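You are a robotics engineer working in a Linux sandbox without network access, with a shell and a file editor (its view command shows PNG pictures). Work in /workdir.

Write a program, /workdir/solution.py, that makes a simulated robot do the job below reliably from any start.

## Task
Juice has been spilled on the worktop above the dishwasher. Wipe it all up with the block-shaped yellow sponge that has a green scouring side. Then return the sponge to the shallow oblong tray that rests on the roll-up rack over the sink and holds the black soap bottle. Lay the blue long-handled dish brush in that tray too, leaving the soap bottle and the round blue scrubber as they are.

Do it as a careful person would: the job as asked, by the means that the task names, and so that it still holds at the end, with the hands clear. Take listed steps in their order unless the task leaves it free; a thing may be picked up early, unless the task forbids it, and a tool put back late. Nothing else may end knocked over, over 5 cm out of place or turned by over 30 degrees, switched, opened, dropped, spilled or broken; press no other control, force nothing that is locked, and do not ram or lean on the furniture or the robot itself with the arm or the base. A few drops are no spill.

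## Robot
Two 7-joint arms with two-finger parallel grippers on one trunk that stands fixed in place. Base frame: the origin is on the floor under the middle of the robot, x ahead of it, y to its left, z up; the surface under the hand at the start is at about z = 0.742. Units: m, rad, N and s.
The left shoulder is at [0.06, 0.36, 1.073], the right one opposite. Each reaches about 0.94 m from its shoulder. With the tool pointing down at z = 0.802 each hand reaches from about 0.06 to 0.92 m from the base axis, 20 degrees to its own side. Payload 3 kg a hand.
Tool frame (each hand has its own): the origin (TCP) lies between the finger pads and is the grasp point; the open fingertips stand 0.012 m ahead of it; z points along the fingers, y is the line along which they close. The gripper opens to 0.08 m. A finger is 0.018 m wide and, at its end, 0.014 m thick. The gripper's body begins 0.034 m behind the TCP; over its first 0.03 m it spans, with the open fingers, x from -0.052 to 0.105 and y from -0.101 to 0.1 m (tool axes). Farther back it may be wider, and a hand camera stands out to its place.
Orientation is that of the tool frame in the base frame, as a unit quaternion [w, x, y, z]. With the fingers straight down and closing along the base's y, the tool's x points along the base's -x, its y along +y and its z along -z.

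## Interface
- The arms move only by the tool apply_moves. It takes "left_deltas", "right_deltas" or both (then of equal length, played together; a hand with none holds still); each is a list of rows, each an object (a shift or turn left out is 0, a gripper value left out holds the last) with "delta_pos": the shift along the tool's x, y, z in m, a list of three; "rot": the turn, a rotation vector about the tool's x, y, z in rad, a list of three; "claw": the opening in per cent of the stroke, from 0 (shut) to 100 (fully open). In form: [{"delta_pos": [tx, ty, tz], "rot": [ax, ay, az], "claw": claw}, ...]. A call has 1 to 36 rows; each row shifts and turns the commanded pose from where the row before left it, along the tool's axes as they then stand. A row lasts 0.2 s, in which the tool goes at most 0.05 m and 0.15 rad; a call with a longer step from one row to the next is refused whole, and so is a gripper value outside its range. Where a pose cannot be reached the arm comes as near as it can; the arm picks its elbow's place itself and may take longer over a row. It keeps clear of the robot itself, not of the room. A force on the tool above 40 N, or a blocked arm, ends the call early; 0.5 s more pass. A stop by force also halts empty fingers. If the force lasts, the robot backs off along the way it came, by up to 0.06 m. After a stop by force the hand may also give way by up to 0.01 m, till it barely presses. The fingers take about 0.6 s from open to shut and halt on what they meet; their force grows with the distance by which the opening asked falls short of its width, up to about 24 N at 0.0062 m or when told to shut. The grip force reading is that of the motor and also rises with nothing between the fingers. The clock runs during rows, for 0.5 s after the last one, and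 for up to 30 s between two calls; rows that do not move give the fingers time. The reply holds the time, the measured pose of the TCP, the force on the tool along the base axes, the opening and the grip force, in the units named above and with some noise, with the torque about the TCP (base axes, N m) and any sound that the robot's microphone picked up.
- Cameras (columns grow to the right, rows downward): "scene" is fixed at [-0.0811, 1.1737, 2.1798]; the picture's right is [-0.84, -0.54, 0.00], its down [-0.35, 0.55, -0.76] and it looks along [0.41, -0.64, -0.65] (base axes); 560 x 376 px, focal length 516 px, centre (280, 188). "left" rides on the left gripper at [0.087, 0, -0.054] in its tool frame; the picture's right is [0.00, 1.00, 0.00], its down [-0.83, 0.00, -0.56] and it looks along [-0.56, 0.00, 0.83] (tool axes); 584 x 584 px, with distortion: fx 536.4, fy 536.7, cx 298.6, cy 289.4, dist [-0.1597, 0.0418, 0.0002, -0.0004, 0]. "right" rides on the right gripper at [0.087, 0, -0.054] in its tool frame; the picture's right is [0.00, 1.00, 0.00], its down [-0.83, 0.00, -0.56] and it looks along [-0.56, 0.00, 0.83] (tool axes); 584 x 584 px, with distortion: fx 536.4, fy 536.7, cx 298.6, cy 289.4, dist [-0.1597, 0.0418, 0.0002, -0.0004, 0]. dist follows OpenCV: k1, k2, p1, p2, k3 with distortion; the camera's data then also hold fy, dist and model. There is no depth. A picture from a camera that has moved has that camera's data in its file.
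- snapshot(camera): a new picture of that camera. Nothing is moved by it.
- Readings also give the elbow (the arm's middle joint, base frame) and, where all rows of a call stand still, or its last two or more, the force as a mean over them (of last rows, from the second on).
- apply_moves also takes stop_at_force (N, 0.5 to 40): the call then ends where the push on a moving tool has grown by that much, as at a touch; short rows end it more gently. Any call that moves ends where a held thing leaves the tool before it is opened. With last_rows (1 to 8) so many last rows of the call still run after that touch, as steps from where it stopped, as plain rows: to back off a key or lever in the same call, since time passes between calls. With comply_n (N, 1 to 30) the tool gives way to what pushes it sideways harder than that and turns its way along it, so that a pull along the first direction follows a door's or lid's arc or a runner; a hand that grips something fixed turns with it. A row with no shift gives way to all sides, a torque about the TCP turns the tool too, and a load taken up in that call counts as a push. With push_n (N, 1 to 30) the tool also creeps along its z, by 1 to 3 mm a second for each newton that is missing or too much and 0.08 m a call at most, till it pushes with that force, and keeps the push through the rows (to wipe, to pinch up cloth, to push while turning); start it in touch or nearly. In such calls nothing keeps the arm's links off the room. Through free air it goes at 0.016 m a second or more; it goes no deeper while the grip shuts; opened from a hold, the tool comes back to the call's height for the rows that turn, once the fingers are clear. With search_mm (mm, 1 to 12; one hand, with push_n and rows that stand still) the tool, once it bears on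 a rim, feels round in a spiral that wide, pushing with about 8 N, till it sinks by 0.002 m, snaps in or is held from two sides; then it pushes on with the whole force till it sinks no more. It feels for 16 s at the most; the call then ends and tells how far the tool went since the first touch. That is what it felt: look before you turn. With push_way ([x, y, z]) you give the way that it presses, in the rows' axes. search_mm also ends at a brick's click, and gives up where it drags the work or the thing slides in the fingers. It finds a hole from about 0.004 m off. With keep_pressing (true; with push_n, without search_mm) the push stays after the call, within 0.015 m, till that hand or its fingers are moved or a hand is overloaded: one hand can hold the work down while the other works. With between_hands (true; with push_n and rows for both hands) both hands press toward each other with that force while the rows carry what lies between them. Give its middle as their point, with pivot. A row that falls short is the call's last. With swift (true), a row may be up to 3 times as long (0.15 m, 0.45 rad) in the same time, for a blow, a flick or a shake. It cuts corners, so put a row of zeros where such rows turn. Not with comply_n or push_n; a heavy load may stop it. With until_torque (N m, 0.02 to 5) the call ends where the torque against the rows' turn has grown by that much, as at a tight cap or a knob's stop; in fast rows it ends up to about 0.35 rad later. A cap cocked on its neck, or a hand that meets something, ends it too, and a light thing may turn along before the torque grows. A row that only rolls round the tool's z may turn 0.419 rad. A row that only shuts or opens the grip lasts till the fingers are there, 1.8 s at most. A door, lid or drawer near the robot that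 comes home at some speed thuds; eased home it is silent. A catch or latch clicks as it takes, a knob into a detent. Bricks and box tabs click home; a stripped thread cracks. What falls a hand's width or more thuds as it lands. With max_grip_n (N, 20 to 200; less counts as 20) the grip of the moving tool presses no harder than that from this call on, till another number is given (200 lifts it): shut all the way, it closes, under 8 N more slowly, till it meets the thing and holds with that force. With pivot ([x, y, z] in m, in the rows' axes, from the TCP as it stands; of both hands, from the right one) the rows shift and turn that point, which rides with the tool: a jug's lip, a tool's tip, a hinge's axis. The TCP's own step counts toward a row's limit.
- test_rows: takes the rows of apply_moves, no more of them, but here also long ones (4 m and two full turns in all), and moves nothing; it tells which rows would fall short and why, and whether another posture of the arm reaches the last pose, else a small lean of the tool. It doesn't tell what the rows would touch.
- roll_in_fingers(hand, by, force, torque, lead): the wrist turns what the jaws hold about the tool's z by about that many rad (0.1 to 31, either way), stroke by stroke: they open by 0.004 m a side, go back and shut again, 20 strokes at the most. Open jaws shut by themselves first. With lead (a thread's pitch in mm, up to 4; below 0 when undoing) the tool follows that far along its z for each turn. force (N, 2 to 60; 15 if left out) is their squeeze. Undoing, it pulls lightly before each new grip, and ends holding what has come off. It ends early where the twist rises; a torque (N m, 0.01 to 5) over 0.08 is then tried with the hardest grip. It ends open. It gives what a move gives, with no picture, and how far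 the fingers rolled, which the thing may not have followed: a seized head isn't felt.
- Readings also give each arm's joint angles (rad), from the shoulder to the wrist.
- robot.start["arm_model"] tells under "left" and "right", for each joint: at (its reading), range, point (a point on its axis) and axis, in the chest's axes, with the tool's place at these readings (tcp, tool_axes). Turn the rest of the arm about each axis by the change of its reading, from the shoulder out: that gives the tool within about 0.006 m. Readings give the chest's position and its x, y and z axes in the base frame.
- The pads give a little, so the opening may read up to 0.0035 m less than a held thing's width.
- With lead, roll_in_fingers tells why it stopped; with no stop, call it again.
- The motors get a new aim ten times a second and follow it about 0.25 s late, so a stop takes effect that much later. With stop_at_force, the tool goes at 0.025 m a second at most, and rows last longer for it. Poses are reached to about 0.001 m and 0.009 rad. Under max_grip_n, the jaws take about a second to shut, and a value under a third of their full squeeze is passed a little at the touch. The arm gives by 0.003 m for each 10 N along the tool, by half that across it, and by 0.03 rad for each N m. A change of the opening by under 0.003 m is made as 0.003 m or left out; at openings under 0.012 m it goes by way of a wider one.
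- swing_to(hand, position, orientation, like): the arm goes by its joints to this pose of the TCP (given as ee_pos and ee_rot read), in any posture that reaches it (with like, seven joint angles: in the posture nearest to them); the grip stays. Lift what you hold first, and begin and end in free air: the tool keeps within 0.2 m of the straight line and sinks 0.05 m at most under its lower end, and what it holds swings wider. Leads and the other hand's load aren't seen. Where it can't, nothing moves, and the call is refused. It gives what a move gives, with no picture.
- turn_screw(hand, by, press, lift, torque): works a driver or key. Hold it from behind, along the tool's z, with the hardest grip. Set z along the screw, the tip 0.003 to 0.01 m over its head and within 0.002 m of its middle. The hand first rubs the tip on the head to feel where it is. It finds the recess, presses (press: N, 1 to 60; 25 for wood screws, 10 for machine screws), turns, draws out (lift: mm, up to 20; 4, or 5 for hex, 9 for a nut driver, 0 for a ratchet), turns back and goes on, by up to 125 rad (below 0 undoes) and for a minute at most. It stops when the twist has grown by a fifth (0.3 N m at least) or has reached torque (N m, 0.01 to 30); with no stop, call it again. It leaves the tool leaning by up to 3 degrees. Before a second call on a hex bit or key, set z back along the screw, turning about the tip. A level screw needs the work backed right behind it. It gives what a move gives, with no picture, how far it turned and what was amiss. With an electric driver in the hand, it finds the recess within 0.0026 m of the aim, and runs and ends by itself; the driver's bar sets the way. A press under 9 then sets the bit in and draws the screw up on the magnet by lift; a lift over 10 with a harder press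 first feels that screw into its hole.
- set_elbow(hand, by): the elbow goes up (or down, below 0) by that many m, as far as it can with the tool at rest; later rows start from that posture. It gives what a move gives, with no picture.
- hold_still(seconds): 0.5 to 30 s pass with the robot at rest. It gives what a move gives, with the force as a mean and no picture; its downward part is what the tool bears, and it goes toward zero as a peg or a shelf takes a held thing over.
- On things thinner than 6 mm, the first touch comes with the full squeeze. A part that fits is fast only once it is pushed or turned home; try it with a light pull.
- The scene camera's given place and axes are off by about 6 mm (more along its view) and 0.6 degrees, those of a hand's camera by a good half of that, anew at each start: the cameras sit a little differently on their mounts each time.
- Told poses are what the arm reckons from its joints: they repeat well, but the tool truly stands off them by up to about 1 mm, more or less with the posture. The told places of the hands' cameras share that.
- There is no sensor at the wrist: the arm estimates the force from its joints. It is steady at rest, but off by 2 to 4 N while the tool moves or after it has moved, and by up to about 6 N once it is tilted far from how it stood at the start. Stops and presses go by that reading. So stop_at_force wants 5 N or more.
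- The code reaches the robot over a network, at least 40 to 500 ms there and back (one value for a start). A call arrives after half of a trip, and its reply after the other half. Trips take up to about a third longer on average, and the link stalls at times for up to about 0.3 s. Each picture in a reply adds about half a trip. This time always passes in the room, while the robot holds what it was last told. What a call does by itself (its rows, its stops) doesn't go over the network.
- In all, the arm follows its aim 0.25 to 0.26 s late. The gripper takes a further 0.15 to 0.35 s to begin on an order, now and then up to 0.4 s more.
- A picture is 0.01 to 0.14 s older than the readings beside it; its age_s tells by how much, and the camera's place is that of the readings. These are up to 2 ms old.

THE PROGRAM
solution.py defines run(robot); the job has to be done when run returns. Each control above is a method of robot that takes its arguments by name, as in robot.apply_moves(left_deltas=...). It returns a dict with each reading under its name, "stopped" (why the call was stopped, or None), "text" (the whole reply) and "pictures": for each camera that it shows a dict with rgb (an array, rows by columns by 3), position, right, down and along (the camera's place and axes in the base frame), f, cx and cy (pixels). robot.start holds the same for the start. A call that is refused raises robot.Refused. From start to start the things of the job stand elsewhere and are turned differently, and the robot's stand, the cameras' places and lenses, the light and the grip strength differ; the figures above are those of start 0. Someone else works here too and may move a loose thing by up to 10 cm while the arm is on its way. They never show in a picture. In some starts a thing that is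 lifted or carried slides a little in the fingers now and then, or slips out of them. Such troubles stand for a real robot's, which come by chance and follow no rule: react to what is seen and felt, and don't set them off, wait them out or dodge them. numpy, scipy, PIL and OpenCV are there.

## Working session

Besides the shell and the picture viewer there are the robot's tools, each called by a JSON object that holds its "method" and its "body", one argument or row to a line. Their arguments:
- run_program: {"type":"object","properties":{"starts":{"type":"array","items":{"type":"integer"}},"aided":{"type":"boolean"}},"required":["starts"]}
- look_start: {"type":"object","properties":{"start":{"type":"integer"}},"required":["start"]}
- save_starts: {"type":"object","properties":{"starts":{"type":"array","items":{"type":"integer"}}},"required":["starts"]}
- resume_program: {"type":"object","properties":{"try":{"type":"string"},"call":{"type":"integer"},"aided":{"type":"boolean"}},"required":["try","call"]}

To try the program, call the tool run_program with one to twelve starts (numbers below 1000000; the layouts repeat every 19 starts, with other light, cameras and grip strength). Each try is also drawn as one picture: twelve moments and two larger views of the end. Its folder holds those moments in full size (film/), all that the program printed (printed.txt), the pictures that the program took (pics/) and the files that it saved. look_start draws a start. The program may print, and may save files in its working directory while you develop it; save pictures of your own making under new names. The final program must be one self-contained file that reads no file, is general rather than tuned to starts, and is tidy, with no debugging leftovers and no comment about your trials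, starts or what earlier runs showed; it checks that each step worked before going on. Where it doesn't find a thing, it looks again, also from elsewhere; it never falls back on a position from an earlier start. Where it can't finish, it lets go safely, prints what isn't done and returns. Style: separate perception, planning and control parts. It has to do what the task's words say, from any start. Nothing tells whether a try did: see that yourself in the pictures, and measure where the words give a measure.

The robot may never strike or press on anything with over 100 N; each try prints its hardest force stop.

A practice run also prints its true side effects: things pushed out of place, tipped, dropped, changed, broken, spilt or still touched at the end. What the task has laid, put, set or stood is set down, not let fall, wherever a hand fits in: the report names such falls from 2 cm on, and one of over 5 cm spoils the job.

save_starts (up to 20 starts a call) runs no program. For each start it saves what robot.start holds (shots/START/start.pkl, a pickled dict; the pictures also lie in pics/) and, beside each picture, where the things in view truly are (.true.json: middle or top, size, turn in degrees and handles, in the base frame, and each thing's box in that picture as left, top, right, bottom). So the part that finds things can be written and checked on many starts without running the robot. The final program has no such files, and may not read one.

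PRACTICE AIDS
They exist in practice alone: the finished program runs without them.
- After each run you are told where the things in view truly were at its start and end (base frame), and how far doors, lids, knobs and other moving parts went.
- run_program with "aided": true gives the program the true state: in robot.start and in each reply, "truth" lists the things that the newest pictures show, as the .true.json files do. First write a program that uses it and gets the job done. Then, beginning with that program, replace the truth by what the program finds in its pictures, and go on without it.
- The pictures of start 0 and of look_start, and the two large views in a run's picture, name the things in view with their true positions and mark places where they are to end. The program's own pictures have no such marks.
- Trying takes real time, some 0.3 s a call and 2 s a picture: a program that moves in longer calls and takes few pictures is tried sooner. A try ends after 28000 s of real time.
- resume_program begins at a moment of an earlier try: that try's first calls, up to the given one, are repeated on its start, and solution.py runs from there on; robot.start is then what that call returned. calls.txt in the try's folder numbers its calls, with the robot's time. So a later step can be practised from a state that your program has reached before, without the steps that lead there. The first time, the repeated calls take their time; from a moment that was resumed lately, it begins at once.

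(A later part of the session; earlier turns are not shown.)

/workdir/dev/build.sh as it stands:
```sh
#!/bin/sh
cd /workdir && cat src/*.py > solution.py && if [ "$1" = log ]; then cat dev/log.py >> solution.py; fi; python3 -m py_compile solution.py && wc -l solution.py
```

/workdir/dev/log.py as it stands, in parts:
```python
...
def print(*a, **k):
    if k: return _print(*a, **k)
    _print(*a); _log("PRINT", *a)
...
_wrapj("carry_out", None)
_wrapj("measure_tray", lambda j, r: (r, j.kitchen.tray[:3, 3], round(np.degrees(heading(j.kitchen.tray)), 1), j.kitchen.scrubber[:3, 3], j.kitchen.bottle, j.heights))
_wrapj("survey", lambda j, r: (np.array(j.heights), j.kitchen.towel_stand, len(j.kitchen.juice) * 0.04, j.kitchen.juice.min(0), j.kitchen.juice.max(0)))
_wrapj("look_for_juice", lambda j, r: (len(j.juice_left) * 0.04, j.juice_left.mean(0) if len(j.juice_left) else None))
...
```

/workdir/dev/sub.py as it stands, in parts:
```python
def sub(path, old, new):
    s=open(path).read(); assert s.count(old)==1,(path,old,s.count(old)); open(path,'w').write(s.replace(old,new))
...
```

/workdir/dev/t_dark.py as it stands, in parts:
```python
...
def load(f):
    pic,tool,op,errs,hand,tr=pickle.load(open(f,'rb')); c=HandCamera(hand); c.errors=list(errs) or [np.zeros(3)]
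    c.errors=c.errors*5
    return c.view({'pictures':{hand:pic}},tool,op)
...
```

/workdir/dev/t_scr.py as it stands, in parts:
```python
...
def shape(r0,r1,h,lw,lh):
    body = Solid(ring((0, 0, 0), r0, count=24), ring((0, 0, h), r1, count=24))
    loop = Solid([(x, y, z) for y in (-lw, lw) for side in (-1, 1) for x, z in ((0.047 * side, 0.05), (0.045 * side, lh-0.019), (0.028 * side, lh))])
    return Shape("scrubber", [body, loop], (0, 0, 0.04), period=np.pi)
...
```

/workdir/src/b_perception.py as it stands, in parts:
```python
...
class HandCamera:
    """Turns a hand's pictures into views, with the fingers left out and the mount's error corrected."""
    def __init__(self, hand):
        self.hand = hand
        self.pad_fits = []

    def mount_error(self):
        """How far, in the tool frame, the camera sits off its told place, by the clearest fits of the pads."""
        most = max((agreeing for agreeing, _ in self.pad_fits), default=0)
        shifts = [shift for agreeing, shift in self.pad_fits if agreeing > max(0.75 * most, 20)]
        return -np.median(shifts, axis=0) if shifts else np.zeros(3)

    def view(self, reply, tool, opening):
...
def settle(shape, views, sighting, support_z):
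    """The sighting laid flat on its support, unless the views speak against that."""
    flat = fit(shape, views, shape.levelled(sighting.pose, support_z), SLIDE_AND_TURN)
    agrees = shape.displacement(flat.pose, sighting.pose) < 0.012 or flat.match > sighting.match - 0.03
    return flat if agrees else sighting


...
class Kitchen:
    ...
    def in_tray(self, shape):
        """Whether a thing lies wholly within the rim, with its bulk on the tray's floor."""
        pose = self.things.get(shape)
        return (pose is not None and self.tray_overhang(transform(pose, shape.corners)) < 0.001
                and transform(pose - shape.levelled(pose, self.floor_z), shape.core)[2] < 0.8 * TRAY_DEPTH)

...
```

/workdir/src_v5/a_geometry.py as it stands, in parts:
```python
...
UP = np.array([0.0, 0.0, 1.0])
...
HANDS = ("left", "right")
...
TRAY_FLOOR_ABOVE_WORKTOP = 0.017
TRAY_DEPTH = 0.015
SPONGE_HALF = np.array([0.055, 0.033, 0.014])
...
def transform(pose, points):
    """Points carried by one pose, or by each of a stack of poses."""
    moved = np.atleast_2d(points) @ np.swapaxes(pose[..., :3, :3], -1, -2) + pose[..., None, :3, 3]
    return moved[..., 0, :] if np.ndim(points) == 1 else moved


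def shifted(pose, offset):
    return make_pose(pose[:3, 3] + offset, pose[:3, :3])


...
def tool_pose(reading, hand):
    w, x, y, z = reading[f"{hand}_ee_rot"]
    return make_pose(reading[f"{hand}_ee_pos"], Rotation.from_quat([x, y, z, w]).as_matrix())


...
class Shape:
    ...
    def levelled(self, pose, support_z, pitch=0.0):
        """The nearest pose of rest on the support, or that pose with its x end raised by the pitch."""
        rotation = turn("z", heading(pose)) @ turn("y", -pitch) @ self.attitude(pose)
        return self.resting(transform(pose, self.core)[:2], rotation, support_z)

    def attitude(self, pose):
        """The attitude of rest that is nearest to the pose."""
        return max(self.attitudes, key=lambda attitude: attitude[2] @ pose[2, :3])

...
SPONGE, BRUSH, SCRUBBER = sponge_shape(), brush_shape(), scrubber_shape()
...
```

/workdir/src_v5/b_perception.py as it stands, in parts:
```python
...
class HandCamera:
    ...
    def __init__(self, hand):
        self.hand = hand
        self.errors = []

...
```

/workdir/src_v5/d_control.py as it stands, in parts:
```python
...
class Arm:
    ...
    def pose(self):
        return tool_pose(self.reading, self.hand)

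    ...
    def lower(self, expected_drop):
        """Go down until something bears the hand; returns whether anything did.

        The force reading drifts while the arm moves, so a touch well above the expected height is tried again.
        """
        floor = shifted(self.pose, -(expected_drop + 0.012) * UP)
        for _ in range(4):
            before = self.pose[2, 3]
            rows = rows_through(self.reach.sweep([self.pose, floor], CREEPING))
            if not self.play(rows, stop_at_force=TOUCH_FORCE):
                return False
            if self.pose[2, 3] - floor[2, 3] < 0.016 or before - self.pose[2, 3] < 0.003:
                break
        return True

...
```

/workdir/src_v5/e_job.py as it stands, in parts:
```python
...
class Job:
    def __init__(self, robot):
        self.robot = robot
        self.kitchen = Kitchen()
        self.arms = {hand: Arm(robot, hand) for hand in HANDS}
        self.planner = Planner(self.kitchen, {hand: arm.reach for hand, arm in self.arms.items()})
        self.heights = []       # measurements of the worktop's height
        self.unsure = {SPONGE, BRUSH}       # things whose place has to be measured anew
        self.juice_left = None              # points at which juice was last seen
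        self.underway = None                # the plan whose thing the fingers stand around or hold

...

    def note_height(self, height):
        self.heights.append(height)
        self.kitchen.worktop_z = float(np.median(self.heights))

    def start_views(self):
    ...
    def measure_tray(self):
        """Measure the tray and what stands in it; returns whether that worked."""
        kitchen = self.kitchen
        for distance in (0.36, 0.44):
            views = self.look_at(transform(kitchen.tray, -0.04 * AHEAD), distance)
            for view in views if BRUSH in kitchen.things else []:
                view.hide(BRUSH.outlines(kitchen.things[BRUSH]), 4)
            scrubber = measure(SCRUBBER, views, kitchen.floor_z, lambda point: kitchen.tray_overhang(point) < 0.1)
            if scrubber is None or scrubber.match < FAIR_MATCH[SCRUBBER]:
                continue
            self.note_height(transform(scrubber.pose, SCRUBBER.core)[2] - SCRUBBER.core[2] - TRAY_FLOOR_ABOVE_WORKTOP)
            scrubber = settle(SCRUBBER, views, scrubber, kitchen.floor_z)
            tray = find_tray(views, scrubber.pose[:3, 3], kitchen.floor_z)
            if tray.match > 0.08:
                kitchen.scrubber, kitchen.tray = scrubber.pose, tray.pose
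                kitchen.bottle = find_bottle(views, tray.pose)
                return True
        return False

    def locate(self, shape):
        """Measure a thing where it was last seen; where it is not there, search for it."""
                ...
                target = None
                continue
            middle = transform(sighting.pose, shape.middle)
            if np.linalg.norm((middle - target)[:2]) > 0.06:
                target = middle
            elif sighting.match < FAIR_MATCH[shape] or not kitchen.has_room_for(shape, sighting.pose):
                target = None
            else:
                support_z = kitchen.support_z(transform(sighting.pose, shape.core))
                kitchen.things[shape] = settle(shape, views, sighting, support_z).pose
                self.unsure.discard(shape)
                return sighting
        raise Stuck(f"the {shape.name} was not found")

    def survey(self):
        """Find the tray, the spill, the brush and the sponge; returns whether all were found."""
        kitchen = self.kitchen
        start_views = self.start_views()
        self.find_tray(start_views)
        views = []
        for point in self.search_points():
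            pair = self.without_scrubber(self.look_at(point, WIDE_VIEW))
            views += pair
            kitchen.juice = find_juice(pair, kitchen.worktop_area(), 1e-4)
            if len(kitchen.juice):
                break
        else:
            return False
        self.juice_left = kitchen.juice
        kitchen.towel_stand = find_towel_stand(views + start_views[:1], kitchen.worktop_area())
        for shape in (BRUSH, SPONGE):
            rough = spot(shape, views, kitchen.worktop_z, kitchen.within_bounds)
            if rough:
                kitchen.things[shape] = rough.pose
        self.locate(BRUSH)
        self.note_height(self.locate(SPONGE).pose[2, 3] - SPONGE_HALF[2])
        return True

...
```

```bash
cd /workdir && python3 - <<'E'
exec(open('dev/sub.py').read())
sub(A,'''    def attitude(self, pose):
''','''    def height_above(self, pose, support_z):
        """How much higher its core is than it would be at rest on the support."""
        return transform(pose - self.levelled(pose, support_z), self.core)[2]

    def attitude(self, pose):
''')
sub(B,'''transform(pose - shape.levelled(pose, self.floor_z), shape.core)[2] < 0.8 * TRAY_DEPTH)''','''shape.height_above(pose, self.floor_z) < 0.8 * TRAY_DEPTH)''')
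sub(J,'''        self.heights = []       # measurements of the worktop's height
        self.unsure = {SPONGE, BRUSH}       # things''','''        self.heights = {}                   # of the worktop, as told by the first measurement of each thing
        self.unsure = {SPONGE, BRUSH}       # things''')
sub(J,'''    def note_height(self, height):
        self.heights.append(height)
        self.kitchen.worktop_z = float(np.median(self.heights))
''','''    def note_height(self, shape, pose):
        kitchen = self.kitchen
        support_z = kitchen.support_z(transform(pose, shape.core))
        self.heights.setdefault(shape, kitchen.worktop_z + shape.height_above(pose, support_z))
        kitchen.worktop_z = float(np.median(list(self.heights.values())))
''')
sub(J,'''            self.note_height(transform(scrubber.pose, SCRUBBER.core)[2] - SCRUBBER.core[2] - TRAY_FLOOR_ABOVE_WORKTOP)
''','''            self.note_height(SCRUBBER, scrubber.pose)
''')
sub(J,'''            else:
                support_z = kitchen.support_z(transform(sighting.pose, shape.core))
                kitchen.things[shape] = settle(shape, views, sighting, support_z).pose
                self.unsure.discard(shape)
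                return sighting
''','''            else:
                self.note_height(shape, sighting.pose)
                support_z = kitchen.support_z(transform(sighting.pose, shape.core))
                kitchen.things[shape] = settle(shape, views, sighting, support_z).pose
                self.unsure.discard(shape)
                return
''')
sub(J,'''        self.note_height(self.locate(SPONGE).pose[2, 3] - SPONGE_HALF[2])
''','''        self.locate(SPONGE)
''')
sub(D,'''        floor = shifted(self.pose, -(expected_drop + 0.012) * UP)
''','''        expected_z = self.pose[2, 3] - expected_drop
        floor = shifted(self.pose, -(expected_drop + 0.02) * UP)
''')
sub(D,'''            if self.pose[2, 3] - floor[2, 3] < 0.016 or before''','''            if self.pose[2, 3] < expected_z + 0.004 or before''')
s=open('dev/log.py').read()
s=s.replace('self.errors','self.pad_fits').replace('j.heights))','list(j.heights.values())))').replace('np.array(j.heights)','np.array(list(j.heights.values()))')
open('dev/log.py','w').write(s)
E
grep -n "def note_height" -A6 src/e_job.py; grep -n "def measure_tray" -A22 src/e_job.py; ls shots | wc -l; cat > /tmp/ms.py <<'E'
import pickle,glob
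exec(open('src/a_geometry.py').read()+open('src/b_perception.py').read())
np.set_printoptions(precision=1,suppress=True)
out=[]
for f in sorted(glob.glob('shots/*/start.pkl')):
    d=pickle.load(open(f,'rb'))
    for h in HANDS:
        c=HandCamera(h); c.view(d,tool_pose(d,h),0.08); out.append((c.pad_fits[0][0],f.split('/')[1],h[0],c.mount_error()*1e3))
out.sort(key=lambda o:o[0]); print(len(out),*out[:8],sep='\n'); print(np.std([o[3] for o in out],0),np.abs([o[3] for o in out]).max(0))
E
python3 /tmp/ms.py
```

```text
68:    def note_height(self, shape, pose):
69-        kitchen = self.kitchen
70-        support_z = kitchen.support_z(transform(pose, shape.core))
71-        self.heights.setdefault(shape, kitchen.worktop_z + shape.height_above(pose, support_z))
72-        kitchen.worktop_z = float(np.median(list(self.heights.values())))
73-
74-    def start_views(self):
99:    def measure_tray(self):
100-        """Measure the tray and what stands in it; returns whether that worked."""
101-        kitchen = self.kitchen
102-        for distance in (0.36, 0.44):
103-            views = self.look_at(transform(kitchen.tray, -0.04 * AHEAD), distance)
104-            for view in views if BRUSH in kitchen.things else []:
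105-                view.hide(BRUSH.outlines(kitchen.things[BRUSH]), 4)
106-            scrubber = measure(SCRUBBER, views, kitchen.floor_z, lambda point: kitchen.tray_overhang(point) < 0.1)
107-            if scrubber is None or scrubber.match < FAIR_MATCH[SCRUBBER]:
108-                continue
109-            self.note_height(SCRUBBER, scrubber.pose)
110-            scrubber = settle(SCRUBBER, views, scrubber, kitchen.floor_z)
111-            tray = find_tray(views, scrubber.pose[:3, 3], kitchen.floor_z)
112-            if tray.match > 0.08:
113-                kitchen.scrubber, kitchen.tray = scrubber.pose, tray.pose
114-                kitchen.bottle = find_bottle(views, tray.pose)
115-                return True
116-        return False
117-
118-    def locate(self, shape):
119-        """Measure a thing where it was last seen; where it is not there, search for it."""
120-        kitchen = self.kitchen
121-        last = kitchen.things.get(shape)
39
78
(np.int64(75), '16', 'r', array([-7.4, -2.3,  8.8]))
(np.int64(78), '1003', 'l', array([-6.1,  2.7,  8.1]))
(np.int64(80), '1014', 'r', array([-2.1,  0.2,  9.1]))
(np.int64(81), '11', 'r', array([0.2, 4.9, 4. ]))
(np.int64(92), '11', 'l', array([0. , 0.1, 2.4]))
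(np.int64(92), '8', 'l', array([ 2.7, -0.7, -2.1]))
(np.int64(95), '9', 'l', array([-0.5, -3.2,  4.3]))
(np.int64(100), '6', 'r', array([ 0.1, -3.2,  1.5]))
[2.9 2.  3.3] [7.8 4.9 9.1]
```

```bash
cd /workdir && dev/build.sh log
```

```text
1828 solution.py
```

{"method": "run_program", "body": {
  "starts": [237,16,1003,1014],
  "aided": true
}}

```text
start 237: the program ran to its end; ended at 293 s after 189 calls; force stops 0; side effects: none; picture: runs/023_start237/film.png
truly, at the start (base frame, m): sponge middle [0.58, 0.3, 0.929]; sponge tray top [0.757, -0.203, 0.932], turned -90.0 degrees; dish brush middle [0.803, 0.223, 0.94], turned -157.0 degrees; pull-down spray head middle [0.742, -0.506, 1.174], slid to -0.0 (shut 0.0, open 0.058); rack rod middle [0.703, -0.277, 0.925], turned to -0.0 degrees (shut 0.0, open 42.0); rack rod middle [0.703, -0.262, 0.925], turned to 0.0 degrees (shut 0.0, open 42.0); rack rod middle [0.703, -0.293, 0.925], turned to -0.0 degrees (shut 0.0, open 42.0); scrubber grip middle [0.778, -0.188, 1.0], turned -78.0 degrees; rack rod middle [0.703, -0.247, 0.925], turned to -0.0 degrees (shut 0.0, open 42.0); rack rod middle [0.703, -0.232, 0.925], turned to 0.0 degrees (shut 0.0, open 42.0); rack rod middle [0.703, -0.217, 0.925], turned to -0.0 degrees (shut 0.0, open 42.0); roll-up drying rack middle [0.703, -0.338, 0.924], turned -90.0 degrees; rack rod middle [0.703, -0.202, 0.925], turned to -0.0 degrees (shut 0.0, open 42.0); soap pump middle [0.892, -0.216, 1.147], slid to -0.0 (shut 0.0, open 0.011); rack rod middle [0.703, -0.187, 0.925], turned to 0.0 degrees (shut 0.0, open 42.0); rack rod middle [0.703, -0.172, 0.925], turned to 0.0 degrees (shut 0.0, open 42.0)
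truly, at the end (base frame, m): sponge middle [0.656, -0.174, 0.946]; sponge tray top [0.757, -0.203, 0.932], turned -90.0 degrees; dish brush middle [0.708, -0.255, 0.958], turned 174.0 degrees; pull-down spray head middle [0.742, -0.506, 1.174], slid to -0.0 (shut 0.0, open 0.058); roll-up drying rack middle [0.703, -0.337, 0.924], turned -90.0 degrees; rack rod middle [0.703, -0.292, 0.925], turned to -0.0 degrees (shut 0.0, open 42.0); rack rod middle [0.703, -0.277, 0.925], turned to -0.0 degrees (shut 0.0, open 42.0); rack rod middle [0.703, -0.262, 0.925], turned to 0.0 degrees (shut 0.0, open 42.0); rack rod middle [0.703, -0.247, 0.925], turned to -0.0 degrees (shut 0.0, open 42.0); rack rod middle [0.703, -0.232, 0.925], turned to -0.0 degrees (shut 0.0, open 42.0); rack rod middle [0.703, -0.217, 0.925], turned to 0.0 degrees (shut 0.0, open 42.0)
truly, parts that move: pull-down spray head slides from 0 (shut) to 58 (open) mm: -0 at the start, -0 to -0 on the way, -0 at the end; rack rod turns from 0 (shut) to 42 (open) degrees: -0 at the start, -0 to -0 on the way, -0 at the end; rack rod turns from 0 (shut) to 42 (open) degrees: 0 at the start, 0 to 0 on the way, 0 at the end; rack rod turns from 0 (shut) to 42 (open) degrees: -0 at the start, -0 to -0 on the way, -0 at the end; rack rod turns from 0 (shut) to 42 (open) degrees: -0 at the start, -0 to -0 on the way, -0 at the end; rack rod turns from 0 (shut) to 42 (open) degrees: 0 at the start, 0 to 0 on the way, -0 at the end; rack rod turns from 0 (shut) to 42 (open) degrees: -0 at the start, -0 to -0 on the way, 0 at the end; rack rod turns from 0 (shut) to 42 (open) degrees: -0 at the start, -0 to -0 on the way, -0 at the end
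trying again: the right arm was stopped in row 6 (right hand): the held thing left the tool; the commanded pose is now the measured one
done: the juice is wiped up, the sponge and the brush lie in the tray

start 16: the program ran to its end; ended at 296 s after 189 calls; force stops 0; side effects: none; picture: runs/023_start16/film.png
truly, at the start (base frame, m): sponge middle [0.58, 0.3, 0.929]; sponge tray top [0.757, -0.203, 0.932], turned -90.0 degrees; dish brush middle [0.699, 0.094, 0.94], turned -138.0 degrees; scrubber grip middle [0.778, -0.188, 1.0], turned -78.0 degrees; rack rod middle [0.703, -0.187, 0.925], turned to 0.0 degrees (shut 0.0, open 42.0); rack rod middle [0.703, -0.172, 0.925], turned to 0.0 degrees (shut 0.0, open 42.0); rack rod middle [0.703, -0.202, 0.925], turned to -0.0 degrees (shut 0.0, open 42.0); rack rod middle [0.703, -0.157, 0.925], turned to 0.0 degrees (shut 0.0, open 42.0); rack rod middle [0.703, -0.217, 0.925], turned to -0.0 degrees (shut 0.0, open 42.0); rack rod middle [0.703, -0.142, 0.925], turned to -0.0 degrees (shut 0.0, open 42.0); rack rod middle [0.703, -0.232, 0.925], turned to 0.0 degrees (shut 0.0, open 42.0); rack rod middle [0.703, -0.127, 0.925], turned to -0.0 degrees (shut 0.0, open 42.0); rack rod middle [0.703, -0.247, 0.925], turned to -0.0 degrees (shut 0.0, open 42.0); rack rod middle [0.703, -0.111, 0.925], turned to 0.0 degrees (shut 0.0, open 42.0); rack rod middle [0.703, -0.262, 0.925], turned to 0.0 degrees (shut 0.0, open 42.0); rack rod middle [0.703, -0.096, 0.925], turned to -0.0 degrees (shut 0.0, open 42.0)
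truly, at the end (base frame, m): sponge middle [0.654, -0.177, 0.946]; dish brush middle [0.707, -0.258, 0.958], turned 174.0 degrees; pull-down spray head middle [0.741, -0.506, 1.174], slid to -0.0 (shut 0.0, open 0.058); roll-up drying rack middle [0.703, -0.338, 0.924], turned -90.0 degrees; rack rod middle [0.703, -0.293, 0.925], turned to -0.0 degrees (shut 0.0, open 42.0); rack rod middle [0.703, -0.278, 0.925], turned to -0.0 degrees (shut 0.0, open 42.0); rack rod middle [0.703, -0.262, 0.925], turned to 0.0 degrees (shut 0.0, open 42.0); rack rod middle [0.703, -0.247, 0.925], turned to -0.0 degrees (shut 0.0, open 42.0); rack rod middle [0.703, -0.232, 0.925], turned to -0.0 degrees (shut 0.0, open 42.0); rack rod middle [0.703, -0.217, 0.925], turned to 0.0 degrees (shut 0.0, open 42.0)
truly, parts that move: rack rod turns from 0 (shut) to 42 (open) degrees: 0 at the start, 0 to 0 on the way, -0 at the end; rack rod turns from 0 (shut) to 42 (open) degrees: 0 at the start, 0 to 0 on the way, 0 at the end; rack rod turns from 0 (shut) to 42 (open) degrees: -0 at the start, -0 to -0 on the way, -0 at the end; rack rod turns from 0 (shut) to 42 (open) degrees: 0 at the start, 0 to 0 on the way, 0 at the end; rack rod turns from 0 (shut) to 42 (open) degrees: -0 at the start, -0 to -0 on the way, 0 at the end; rack rod turns from 0 (shut) to 42 (open) degrees: -0 at the start, -0 to -0 on the way, -0 at the end; rack rod turns from 0 (shut) to 42 (open) degrees: 0 at the start, 0 to 0 on the way, -0 at the end; rack rod turns from 0 (shut) to 42 (open) degrees: -0 at the start, -0 to -0 on the way, -0 at the end
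trying again: the right arm was stopped in row 4 (right hand): the held thing left the tool; the commanded pose is now the measured one
trying again: the right arm was stopped in row 5 (right hand): the held thing left the tool; the commanded pose is now the measured one
done: the juice is wiped up, the sponge and the brush lie in the tray

start 1003: the program ran to its end; ended at 323 s after 168 calls; force stops 0; side effects: none; picture: runs/023_start1003/film.png
truly, at the start (base frame, m): sponge middle [0.73, 0.35, 0.929]; sponge tray top [0.907, -0.153, 0.932], turned -90.0 degrees; dish brush middle [0.98, 0.217, 0.94], turned 168.0 degrees; dishwasher start button middle [0.496, 0.038, 0.866], slid to -0.0 (shut 0.0, open 0.002); rack rod middle [0.853, -0.046, 0.925], turned to -0.0 degrees (shut 0.0, open 42.0); rack rod middle [0.853, -0.061, 0.925], turned to 0.0 degrees (shut 0.0, open 42.0); rack rod middle [0.853, -0.137, 0.925], turned to 0.0 degrees (shut 0.0, open 42.0); rack rod middle [0.853, -0.122, 0.925], turned to 0.0 degrees (shut 0.0, open 42.0); rack rod middle [0.853, -0.152, 0.925], turned to -0.0 degrees (shut 0.0, open 42.0); rack rod middle [0.853, -0.107, 0.925], turned to 0.0 degrees (shut 0.0, open 42.0); rack rod middle [0.853, -0.167, 0.925], turned to -0.0 degrees (shut 0.0, open 42.0); rack rod middle [0.853, -0.092, 0.925], turned to -0.0 degrees (shut 0.0, open 42.0); rack rod middle [0.853, -0.182, 0.925], turned to 0.0 degrees (shut 0.0, open 42.0); rack rod middle [0.853, -0.077, 0.925], turned to -0.0 degrees (shut 0.0, open 42.0); rack rod middle [0.853, -0.197, 0.925], turned to -0.0 degrees (shut 0.0, open 42.0); rack rod middle [0.853, -0.212, 0.925], turned to 0.0 degrees (shut 0.0, open 42.0)
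truly, at the end (base frame, m): sponge middle [0.803, -0.128, 0.946]; dish brush middle [0.858, -0.206, 0.958], turned 175.0 degrees
truly, parts that move: dishwasher start button slides from 0 (shut) to 2 (open) mm: -0 at the start, -0 to -0 on the way, -0 at the end; rack rod turns from 0 (shut) to 42 (open) degrees: -0 at the start, -0 to -0 on the way, -0 at the end; rack rod turns from 0 (shut) to 42 (open) degrees: 0 at the start, 0 to 0 on the way, 0 at the end; rack rod turns from 0 (shut) to 42 (open) degrees: 0 at the start, 0 to 0 on the way, -0 at the end; rack rod turns from 0 (shut) to 42 (open) degrees: 0 at the start, 0 to 0 on the way, 0 at the end; rack rod turns from 0 (shut) to 42 (open) degrees: -0 at the start, -0 to -0 on the way, -0 at the end; rack rod turns from 0 (shut) to 42 (open) degrees: 0 at the start, 0 to 0 on the way, 0 at the end; rack rod turns from 0 (shut) to 42 (open) degrees: -0 at the start, -0 to -0 on the way, 0 at the end
done: the juice is wiped up, the sponge and the brush lie in the tray

start 1014: the program ran to its end; ended at 231 s after 135 calls; force stops 0; side effects: none; picture: runs/023_start1014/film.png
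truly, at the start (base frame, m): sponge middle [0.58, 0.3, 0.929]; sponge tray top [0.757, -0.203, 0.932], turned -90.0 degrees; dish brush middle [0.755, 0.291, 0.94], turned -12.0 degrees; scrubber grip middle [0.778, -0.188, 1.0], turned -78.0 degrees; rack rod middle [0.703, -0.262, 0.925], turned to 0.0 degrees (shut 0.0, open 42.0); rack rod middle [0.703, -0.247, 0.925], turned to -0.0 degrees (shut 0.0, open 42.0); rack rod middle [0.703, -0.278, 0.925], turned to -0.0 degrees (shut 0.0, open 42.0); rack rod middle [0.703, -0.232, 0.925], turned to 0.0 degrees (shut 0.0, open 42.0); rack rod middle [0.703, -0.293, 0.925], turned to -0.0 degrees (shut 0.0, open 42.0); rack rod middle [0.703, -0.217, 0.925], turned to -0.0 degrees (shut 0.0, open 42.0); rack rod middle [0.703, -0.202, 0.925], turned to -0.0 degrees (shut 0.0, open 42.0); rack rod middle [0.703, -0.187, 0.925], turned to 0.0 degrees (shut 0.0, open 42.0); rack rod middle [0.703, -0.172, 0.925], turned to 0.0 degrees (shut 0.0, open 42.0); roll-up drying rack middle [0.703, -0.338, 0.924], turned -90.0 degrees; pot scrubber middle [0.778, -0.188, 0.953]; sponge tray middle [0.757, -0.203, 0.938], turned -88.0 degrees
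truly, at the end (base frame, m): sponge middle [0.653, -0.176, 0.946]; sponge tray top [0.757, -0.203, 0.932], turned -90.0 degrees; dish brush middle [0.732, 0.252, 0.94], turned -35.0 degrees; paper towel roll middle [0.866, 0.512, 1.062], turned -90.0 degrees; paper towel holder middle [0.866, 0.512, 1.078], turned -90.0 degrees; rack rod middle [0.703, -0.096, 0.925], turned to -0.0 degrees (shut 0.0, open 42.0); rack rod middle [0.703, -0.111, 0.925], turned to 0.0 degrees (shut 0.0, open 42.0); rack rod middle [0.703, -0.127, 0.925], turned to -0.0 degrees (shut 0.0, open 42.0); rack rod middle [0.703, -0.142, 0.925], turned to -0.0 degrees (shut 0.0, open 42.0); rack rod middle [0.703, -0.157, 0.925], turned to 0.0 degrees (shut 0.0, open 42.0); roll-up drying rack middle [0.703, -0.338, 0.924], turned -90.0 degrees; scrubber grip middle [0.778, -0.188, 1.0], turned -78.0 degrees; pot scrubber middle [0.778, -0.188, 0.953]; rack rod middle [0.703, -0.293, 0.925], turned to -0.0 degrees (shut 0.0, open 42.0); rack rod middle [0.703, -0.172, 0.925], turned to -0.0 degrees (shut 0.0, open 42.0); rack rod middle [0.703, -0.278, 0.925], turned to -0.0 degrees (shut 0.0, open 42.0)
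truly, parts that move: rack rod turns from 0 (shut) to 42 (open) degrees: 0 at the start, 0 to 0 on the way, 0 at the end; rack rod turns from 0 (shut) to 42 (open) degrees: -0 at the start, -0 to -0 on the way, -0 at the end; rack rod turns from 0 (shut) to 42 (open) degrees: -0 at the start, -0 to -0 on the way, -0 at the end; rack rod turns from 0 (shut) to 42 (open) degrees: 0 at the start, 0 to 0 on the way, -0 at the end; rack rod turns from 0 (shut) to 42 (open) degrees: -0 at the start, -0 to -0 on the way, -0 at the end; rack rod turns from 0 (shut) to 42 (open) degrees: -0 at the start, -0 to -0 on the way, -0 at the end; rack rod turns from 0 (shut) to 42 (open) degrees: -0 at the start, -0 to -0 on the way, 0 at the end; rack rod turns from 0 (shut) to 42 (open) degrees: 0 at the start, 0 to 0 on the way, 0 at the end
trying again: the left arm was stopped in row 9 (left hand): the held thing left the tool; the commanded pose is now the measured one
trying again: the left arm was stopped in row 4 (left hand): the held thing left the tool; the commanded pose is now the measured one
trying again: no clear way for the left hand
trying again: no clear way for the left hand
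trying again: no clear way for the left hand
trying again: no clear way for the left hand
trying again: no clear way for the left hand
trying again: no clear way for the left hand
trying again: no clear way for the left hand
trying again: no clear way for the left hand
trying again: no clear way for the left hand
trying again: no clear way for the left hand
trying again: no clear way for the left hand
trying again: no clear way for the left hand
trying again: no clear way for the left hand
trying again: no clear way for the left hand
giving up: the dish brush could not be laid in the tray
the hands could not be parked: no clear way for the left hand
not done: laying the dish brush in the tray
```

```bash
cd /workdir; ls; ls runs | tail -20; wc -l src/*.py; tail -60 runs/023_start1014/log.txt
```

```text
__pycache__
dev
out
pics
runs
shots
solution.py
src
src_v1
src_v2
src_v3
src_v4
src_v5
start0
020_start1000
020_start1004
020_start1007
020_start1010
021_start230
021_start231
021_start232
021_start233
021_start234
021_start235
021_start236
021_start237
021_start238
021_start239
022_start234
022_start237
023_start1003
023_start1014
023_start16
023_start237
  235 src/a_geometry.py
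  502 src/b_perception.py
  515 src/c_planning.py
  135 src/d_control.py
  377 src/e_job.py
 1764 total
 181.9    mv l 1  [0.8274, 0.276, 0.9599] F [-0.5, -0.4, 0.3] w 0.0475 15.2 
 181.9    look l v42
 181.9   fit dish brush m 0.62 at [0.831 0.275 0.947] yaw 168 tilt 0 bottom 0.9143 ERR [-1.   0.5 -1. ] yaw 0.0
 183.8    mv l 3  [0.8287, 0.2756, 0.9875] F [-0.6, 0.7, -2.0] w 0.0475 15.3 
 183.8    look l v43
 183.8 HAS_SLID False
 186.6    mv l 34  [0.7919, 0.2098, 0.9883] F [-0.1, -1.0, 1.1] w 0.0426 0.1 stopped in row 9 (left hand): the held thing left the tool; the commanded pose is now the measured one
 186.6 PRINT trying again: the left arm was stopped in row 9 (left hand): the held thing left the tool; the commanded pose is now the measured one
 188.0    mv l 1  [0.792, 0.2098, 0.9884] F [-0.7, -0.3, 0.1] w 0.0796 0.0 
 188.9    mv l 1  [0.792, 0.2098, 0.9883] F [-0.5, -0.3, 0.2] w 0.0796 0.1 
 191.1    mv l 7  [0.7933, 0.2071, 1.0786] F [0.6, 0.1, 0.0] w 0.0796 0.0 
 193.6    mv l 5  [0.6729, 0.3061, 1.1287] F [0.5, -0.4, -0.4] w 0.0796 0.0 
 193.6    look l v44
 196.9    mv l 7  [0.6619, 0.2443, 1.1287] F [-0.6, -0.1, -0.9] w 0.0796 0.1 
 196.9    look l v45
 196.9   measure dish brush m 0.86 at [0.802 0.218 0.948] yaw 137 tilt 2 bottom 0.9103 ERR [-0.3 -1.1 -2.6] yaw -0.3
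 196.9   settle dish brush m 0.86 at [0.803 0.218 0.947] yaw 137 tilt 0 bottom 0.9139 ERR [-0.1 -1.8 -1.4] yaw 0.4
 201.2    mv l 9  [0.4203, 0.44, 1.194] F [0.5, -0.9, 0.2] w 0.0796 0.0 
 203.5    mv r 7  [0.6218, -0.2726, 1.1755] F [-0.2, -1.3, 0.5] w 0.08 0.0 
 203.5    look r v46
 206.0    mv r 7  [0.6023, -0.1863, 1.175] F [-1.6, -0.3, 0.6] w 0.08 0.2 
 206.0    look r v47
 206.0   measure scrubber m 0.95 at [ 0.775 -0.19   0.972] yaw 117 tilt 5 bottom 0.9272
 206.0   settle scrubber m 0.94 at [ 0.776 -0.19   0.971] yaw 110 tilt 0 bottom 0.9309
 206.0 MEASURE_TRAY (True, array([ 0.754, -0.204,  0.931]), np.float64(1.4), array([ 0.776, -0.19 ,  0.931]), array([ 0.865, -0.212,  0.931]), [np.float64(0.9138851069802708), np.float64(0.9141237980974235), np.float64(0.9138780255961451)])
 206.0 PLAN dish brush left site [0.007 0.    0.046] tilt/yaw [ 0.    -0.093 -0.743] goal [0.678 0.015 0.914] 30 cost 3.9 strokes 0
 213.1    mv r 8  [0.4187, -0.4397, 1.1924] F [-1.2, 0.7, 0.5] w 0.08 0.0 
 216.5    mv l 12  [0.7944, 0.2275, 1.0482] F [-1.8, 0.9, 1.9] w 0.0796 0.1 
 216.5    look l v48
 216.5   fit dish brush m 0.74 at [0.802 0.22  0.947] yaw 137 tilt 0 bottom 0.9139 ERR [-1.2  0.6 -1.4] yaw 0.4
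 218.9    mv l 6  [0.7974, 0.2226, 0.9942] F [-0.9, 0.9, -0.8] w 0.0796 0.1 
 218.9    look l v49
 218.9   fit dish brush m 0.72 at [0.802 0.219 0.947] yaw 137 tilt 0 bottom 0.9139 ERR [-0.7 -0.4 -1.4] yaw 0.4
 221.8    mv l 4 {'stop_at_force': 10} [0.8003, 0.2208, 0.9606] F [0.8, 0.0, 0.0] w 0.0796 0.1 
 223.8    mv l 1  [0.8002, 0.2208, 0.9604] F [0.8, 0.1, 0.0] w 0.0475 12.8 
 224.7    mv l 1  [0.8002, 0.2208, 0.9604] F [0.9, 0.0, -0.2] w 0.0475 12.5 
 224.7    look l v50
 224.7   fit dish brush m 0.59 at [0.803 0.218 0.947] yaw 138 tilt 0 bottom 0.9147 ERR [-0.1 -1.5 -0.5] yaw 0.5
 227.2    mv l 4  [0.8025, 0.2183, 0.9899] F [0.0, -0.5, 0.1] w 0.0428 0.1 stopped in row 4 (left hand): the held thing left the tool; the commanded pose is now the measured one
 227.2 PRINT trying again: the left arm was stopped in row 4 (left hand): the held thing left the tool; the commanded pose is now the measured one
 228.3    mv l 1  [0.8025, 0.2183, 0.99] F [-0.1, -0.7, 0.1] w 0.08 0.0 
 229.3    mv l 1  [0.8025, 0.2183, 0.99] F [-0.1, -0.4, 0.1] w 0.08 0.2 
 231.2    mv l 7  [0.8068, 0.2145, 1.0541] F [-0.2, 0.0, -0.3] w 0.08 0.0 
 231.2 PRINT trying again: no clear way for the left hand
 231.2 PRINT trying again: no clear way for the left hand
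 231.2 PRINT trying again: no clear way for the left hand
 231.2 PRINT trying again: no clear way for the left hand
 231.2 PRINT trying again: no clear way for the left hand
 231.2 PRINT trying again: no clear way for the left hand
 231.2 PRINT trying again: no clear way for the left hand
 231.2 PRINT trying again: no clear way for the left hand
 231.2 PRINT trying again: no clear way for the left hand
 231.2 PRINT trying again: no clear way for the left hand
 231.2 PRINT trying again: no clear way for the left hand
 231.2 PRINT trying again: no clear way for the left hand
 231.2 PRINT trying again: no clear way for the left hand
 231.2 PRINT trying again: no clear way for the left hand
 231.2 PRINT giving up: the dish brush could not be laid in the tray
 231.2 PRINT the hands could not be parked: no clear way for the left hand
 231.2 PRINT not done: laying the dish brush in the tray
```

```bash
cd /workdir; cat src/d_control.py
```

```text
# ======================================================================================
# Control
# ======================================================================================

FAST, STEADY, CAREFUL, CREEPING = 0.045, 0.025, 0.012, 0.002        # metres a row
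MAX_ROWS = 36
TOUCH_FORCE = 6.0
WIPING_FORCE = 6.0


class Setback(Exception):
    """A step did not go as planned; it may work from a fresh look."""


def rows_through(poses):
    rows = []
    for pose, following in zip(poses, poses[1:]):
        step = np.linalg.inv(pose) @ following
        rows.append({"delta_pos": step[:3, 3].tolist(), "rot": Rotation.from_matrix(step[:3, :3]).as_rotvec().tolist()})
    return rows


class Arm:
    """One arm with its gripper and camera."""

    def __init__(self, robot, hand):
        self.robot, self.hand = robot, hand
        self.reading = robot.start
        self.reach = Reach(robot.start, hand)
        self.camera = HandCamera(hand)
        self.load = None        # the HoldWatch of what it holds

    @property
    def pose(self):
        return tool_pose(self.reading, self.hand)

    @property
    def opening(self):
        return self.reading[f"{self.hand}_gripper_width"]

    @property
    def grip_force(self):
        return self.reading[f"{self.hand}_grip_force"]

    def grips_something(self):
        return self.opening > 0.005 and self.grip_force > 2.0

    def is_at(self, pose, tolerance=0.004):
        return distance_between(self.pose, pose) < tolerance and angle_between(self.pose, pose) < 8 * tolerance

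    def look(self):
        return self.camera.view(self.robot.snapshot(camera=self.hand), self.pose, self.opening)

    def play(self, rows, **options):
        """Play rows; returns why they were stopped, or None."""
        for first in range(0, len(rows), MAX_ROWS):
            batch = {f"{self.hand}_deltas": rows[first:first + MAX_ROWS]}
            try:
                self.reading = self.robot.apply_moves(**batch, **options)
            except self.robot.Refused as refusal:
                raise Setback(f"a move was refused ({refusal})") from refusal
            if self.reading["stopped"]:
                return self.reading["stopped"]
        return None

    def play_through(self, rows, **options):
        """Play rows that should meet nothing; returns False where they have to be taken up again.

        That is where a soft thing is reported lost although the fingers still press on it.
        """
        stopped = self.play(rows, **options)
        if stopped and not ("left the tool" in stopped and self.grips_something()):
            raise Setback(f"the {self.hand} arm was {stopped}")
        return not stopped

    def move(self, waypoints, step, **options):
        """Go through the waypoints and check the arrival."""
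        for _ in range(4):
            rows = rows_through(self.reach.sweep([self.pose, *waypoints], step))
            ended = self.play_through(rows + [{}], **options)
            if self.is_at(waypoints[-1]):
                return
            if ended and not self.is_at(waypoints[-1], 0.03):
                break
            waypoints = waypoints[-1:]
        raise Setback(f"the {self.hand} arm fell short")

    def lower(self, expected_drop):
        """Go down until something bears the hand; returns whether anything did.

        The force reading drifts while the arm moves, so a touch well above the expected height is tried again.
        """
        expected_z = self.pose[2, 3] - expected_drop
        floor = shifted(self.pose, -(expected_drop + 0.02) * UP)
        for _ in range(4):
            before = self.pose[2, 3]
            rows = rows_through(self.reach.sweep([self.pose, floor], CREEPING))
            if not self.play(rows, stop_at_force=TOUCH_FORCE):
                return False
            if self.pose[2, 3] < expected_z + 0.004 or before - self.pose[2, 3] < 0.003:
                break
        return True

    def rub(self, target):
        """Slide to above or below the target point while pressing down."""
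        for _ in range(4):
            to_tool = self.pose[:3, :3].T
            shift = to_tool @ ((target - self.pose[:3, 3]) * [1, 1, 0])
            count = int(np.linalg.norm(shift) / CAREFUL) + 1
            rows = [{}] + [{"delta_pos": (shift / count).tolist()}] * count
            if self.play_through(rows, push_n=WIPING_FORCE, push_way=(to_tool @ -UP).tolist()):
                return
        raise Setback("a wiping stroke could not be finished")

    def back_off(self):
        """Draw the fingers back from what they stand around, as far as the arm reaches."""
        stages = backed_off(self.pose, 0.03), backed_off(self.pose, HOVER)
        self.play_through(rows_through(self.reach.sweep([self.pose, *stages], STEADY)) + [{}])

    def set_opening(self, opening):
        self.play([{"claw": 100 * opening / STROKE}])
        self.play([{}])

    def open_to(self, opening):
        if abs(self.opening - opening) > 0.002:
            self.set_opening(opening)

    def grip(self, opening, force):
        """Close to the opening, and on in small steps until the fingers press with the force."""
        for extra in (0.0, 0.004, 0.008, 0.012):
            self.set_opening(max(opening - extra, 0.0))
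            if self.grip_force >= force:
                break
```

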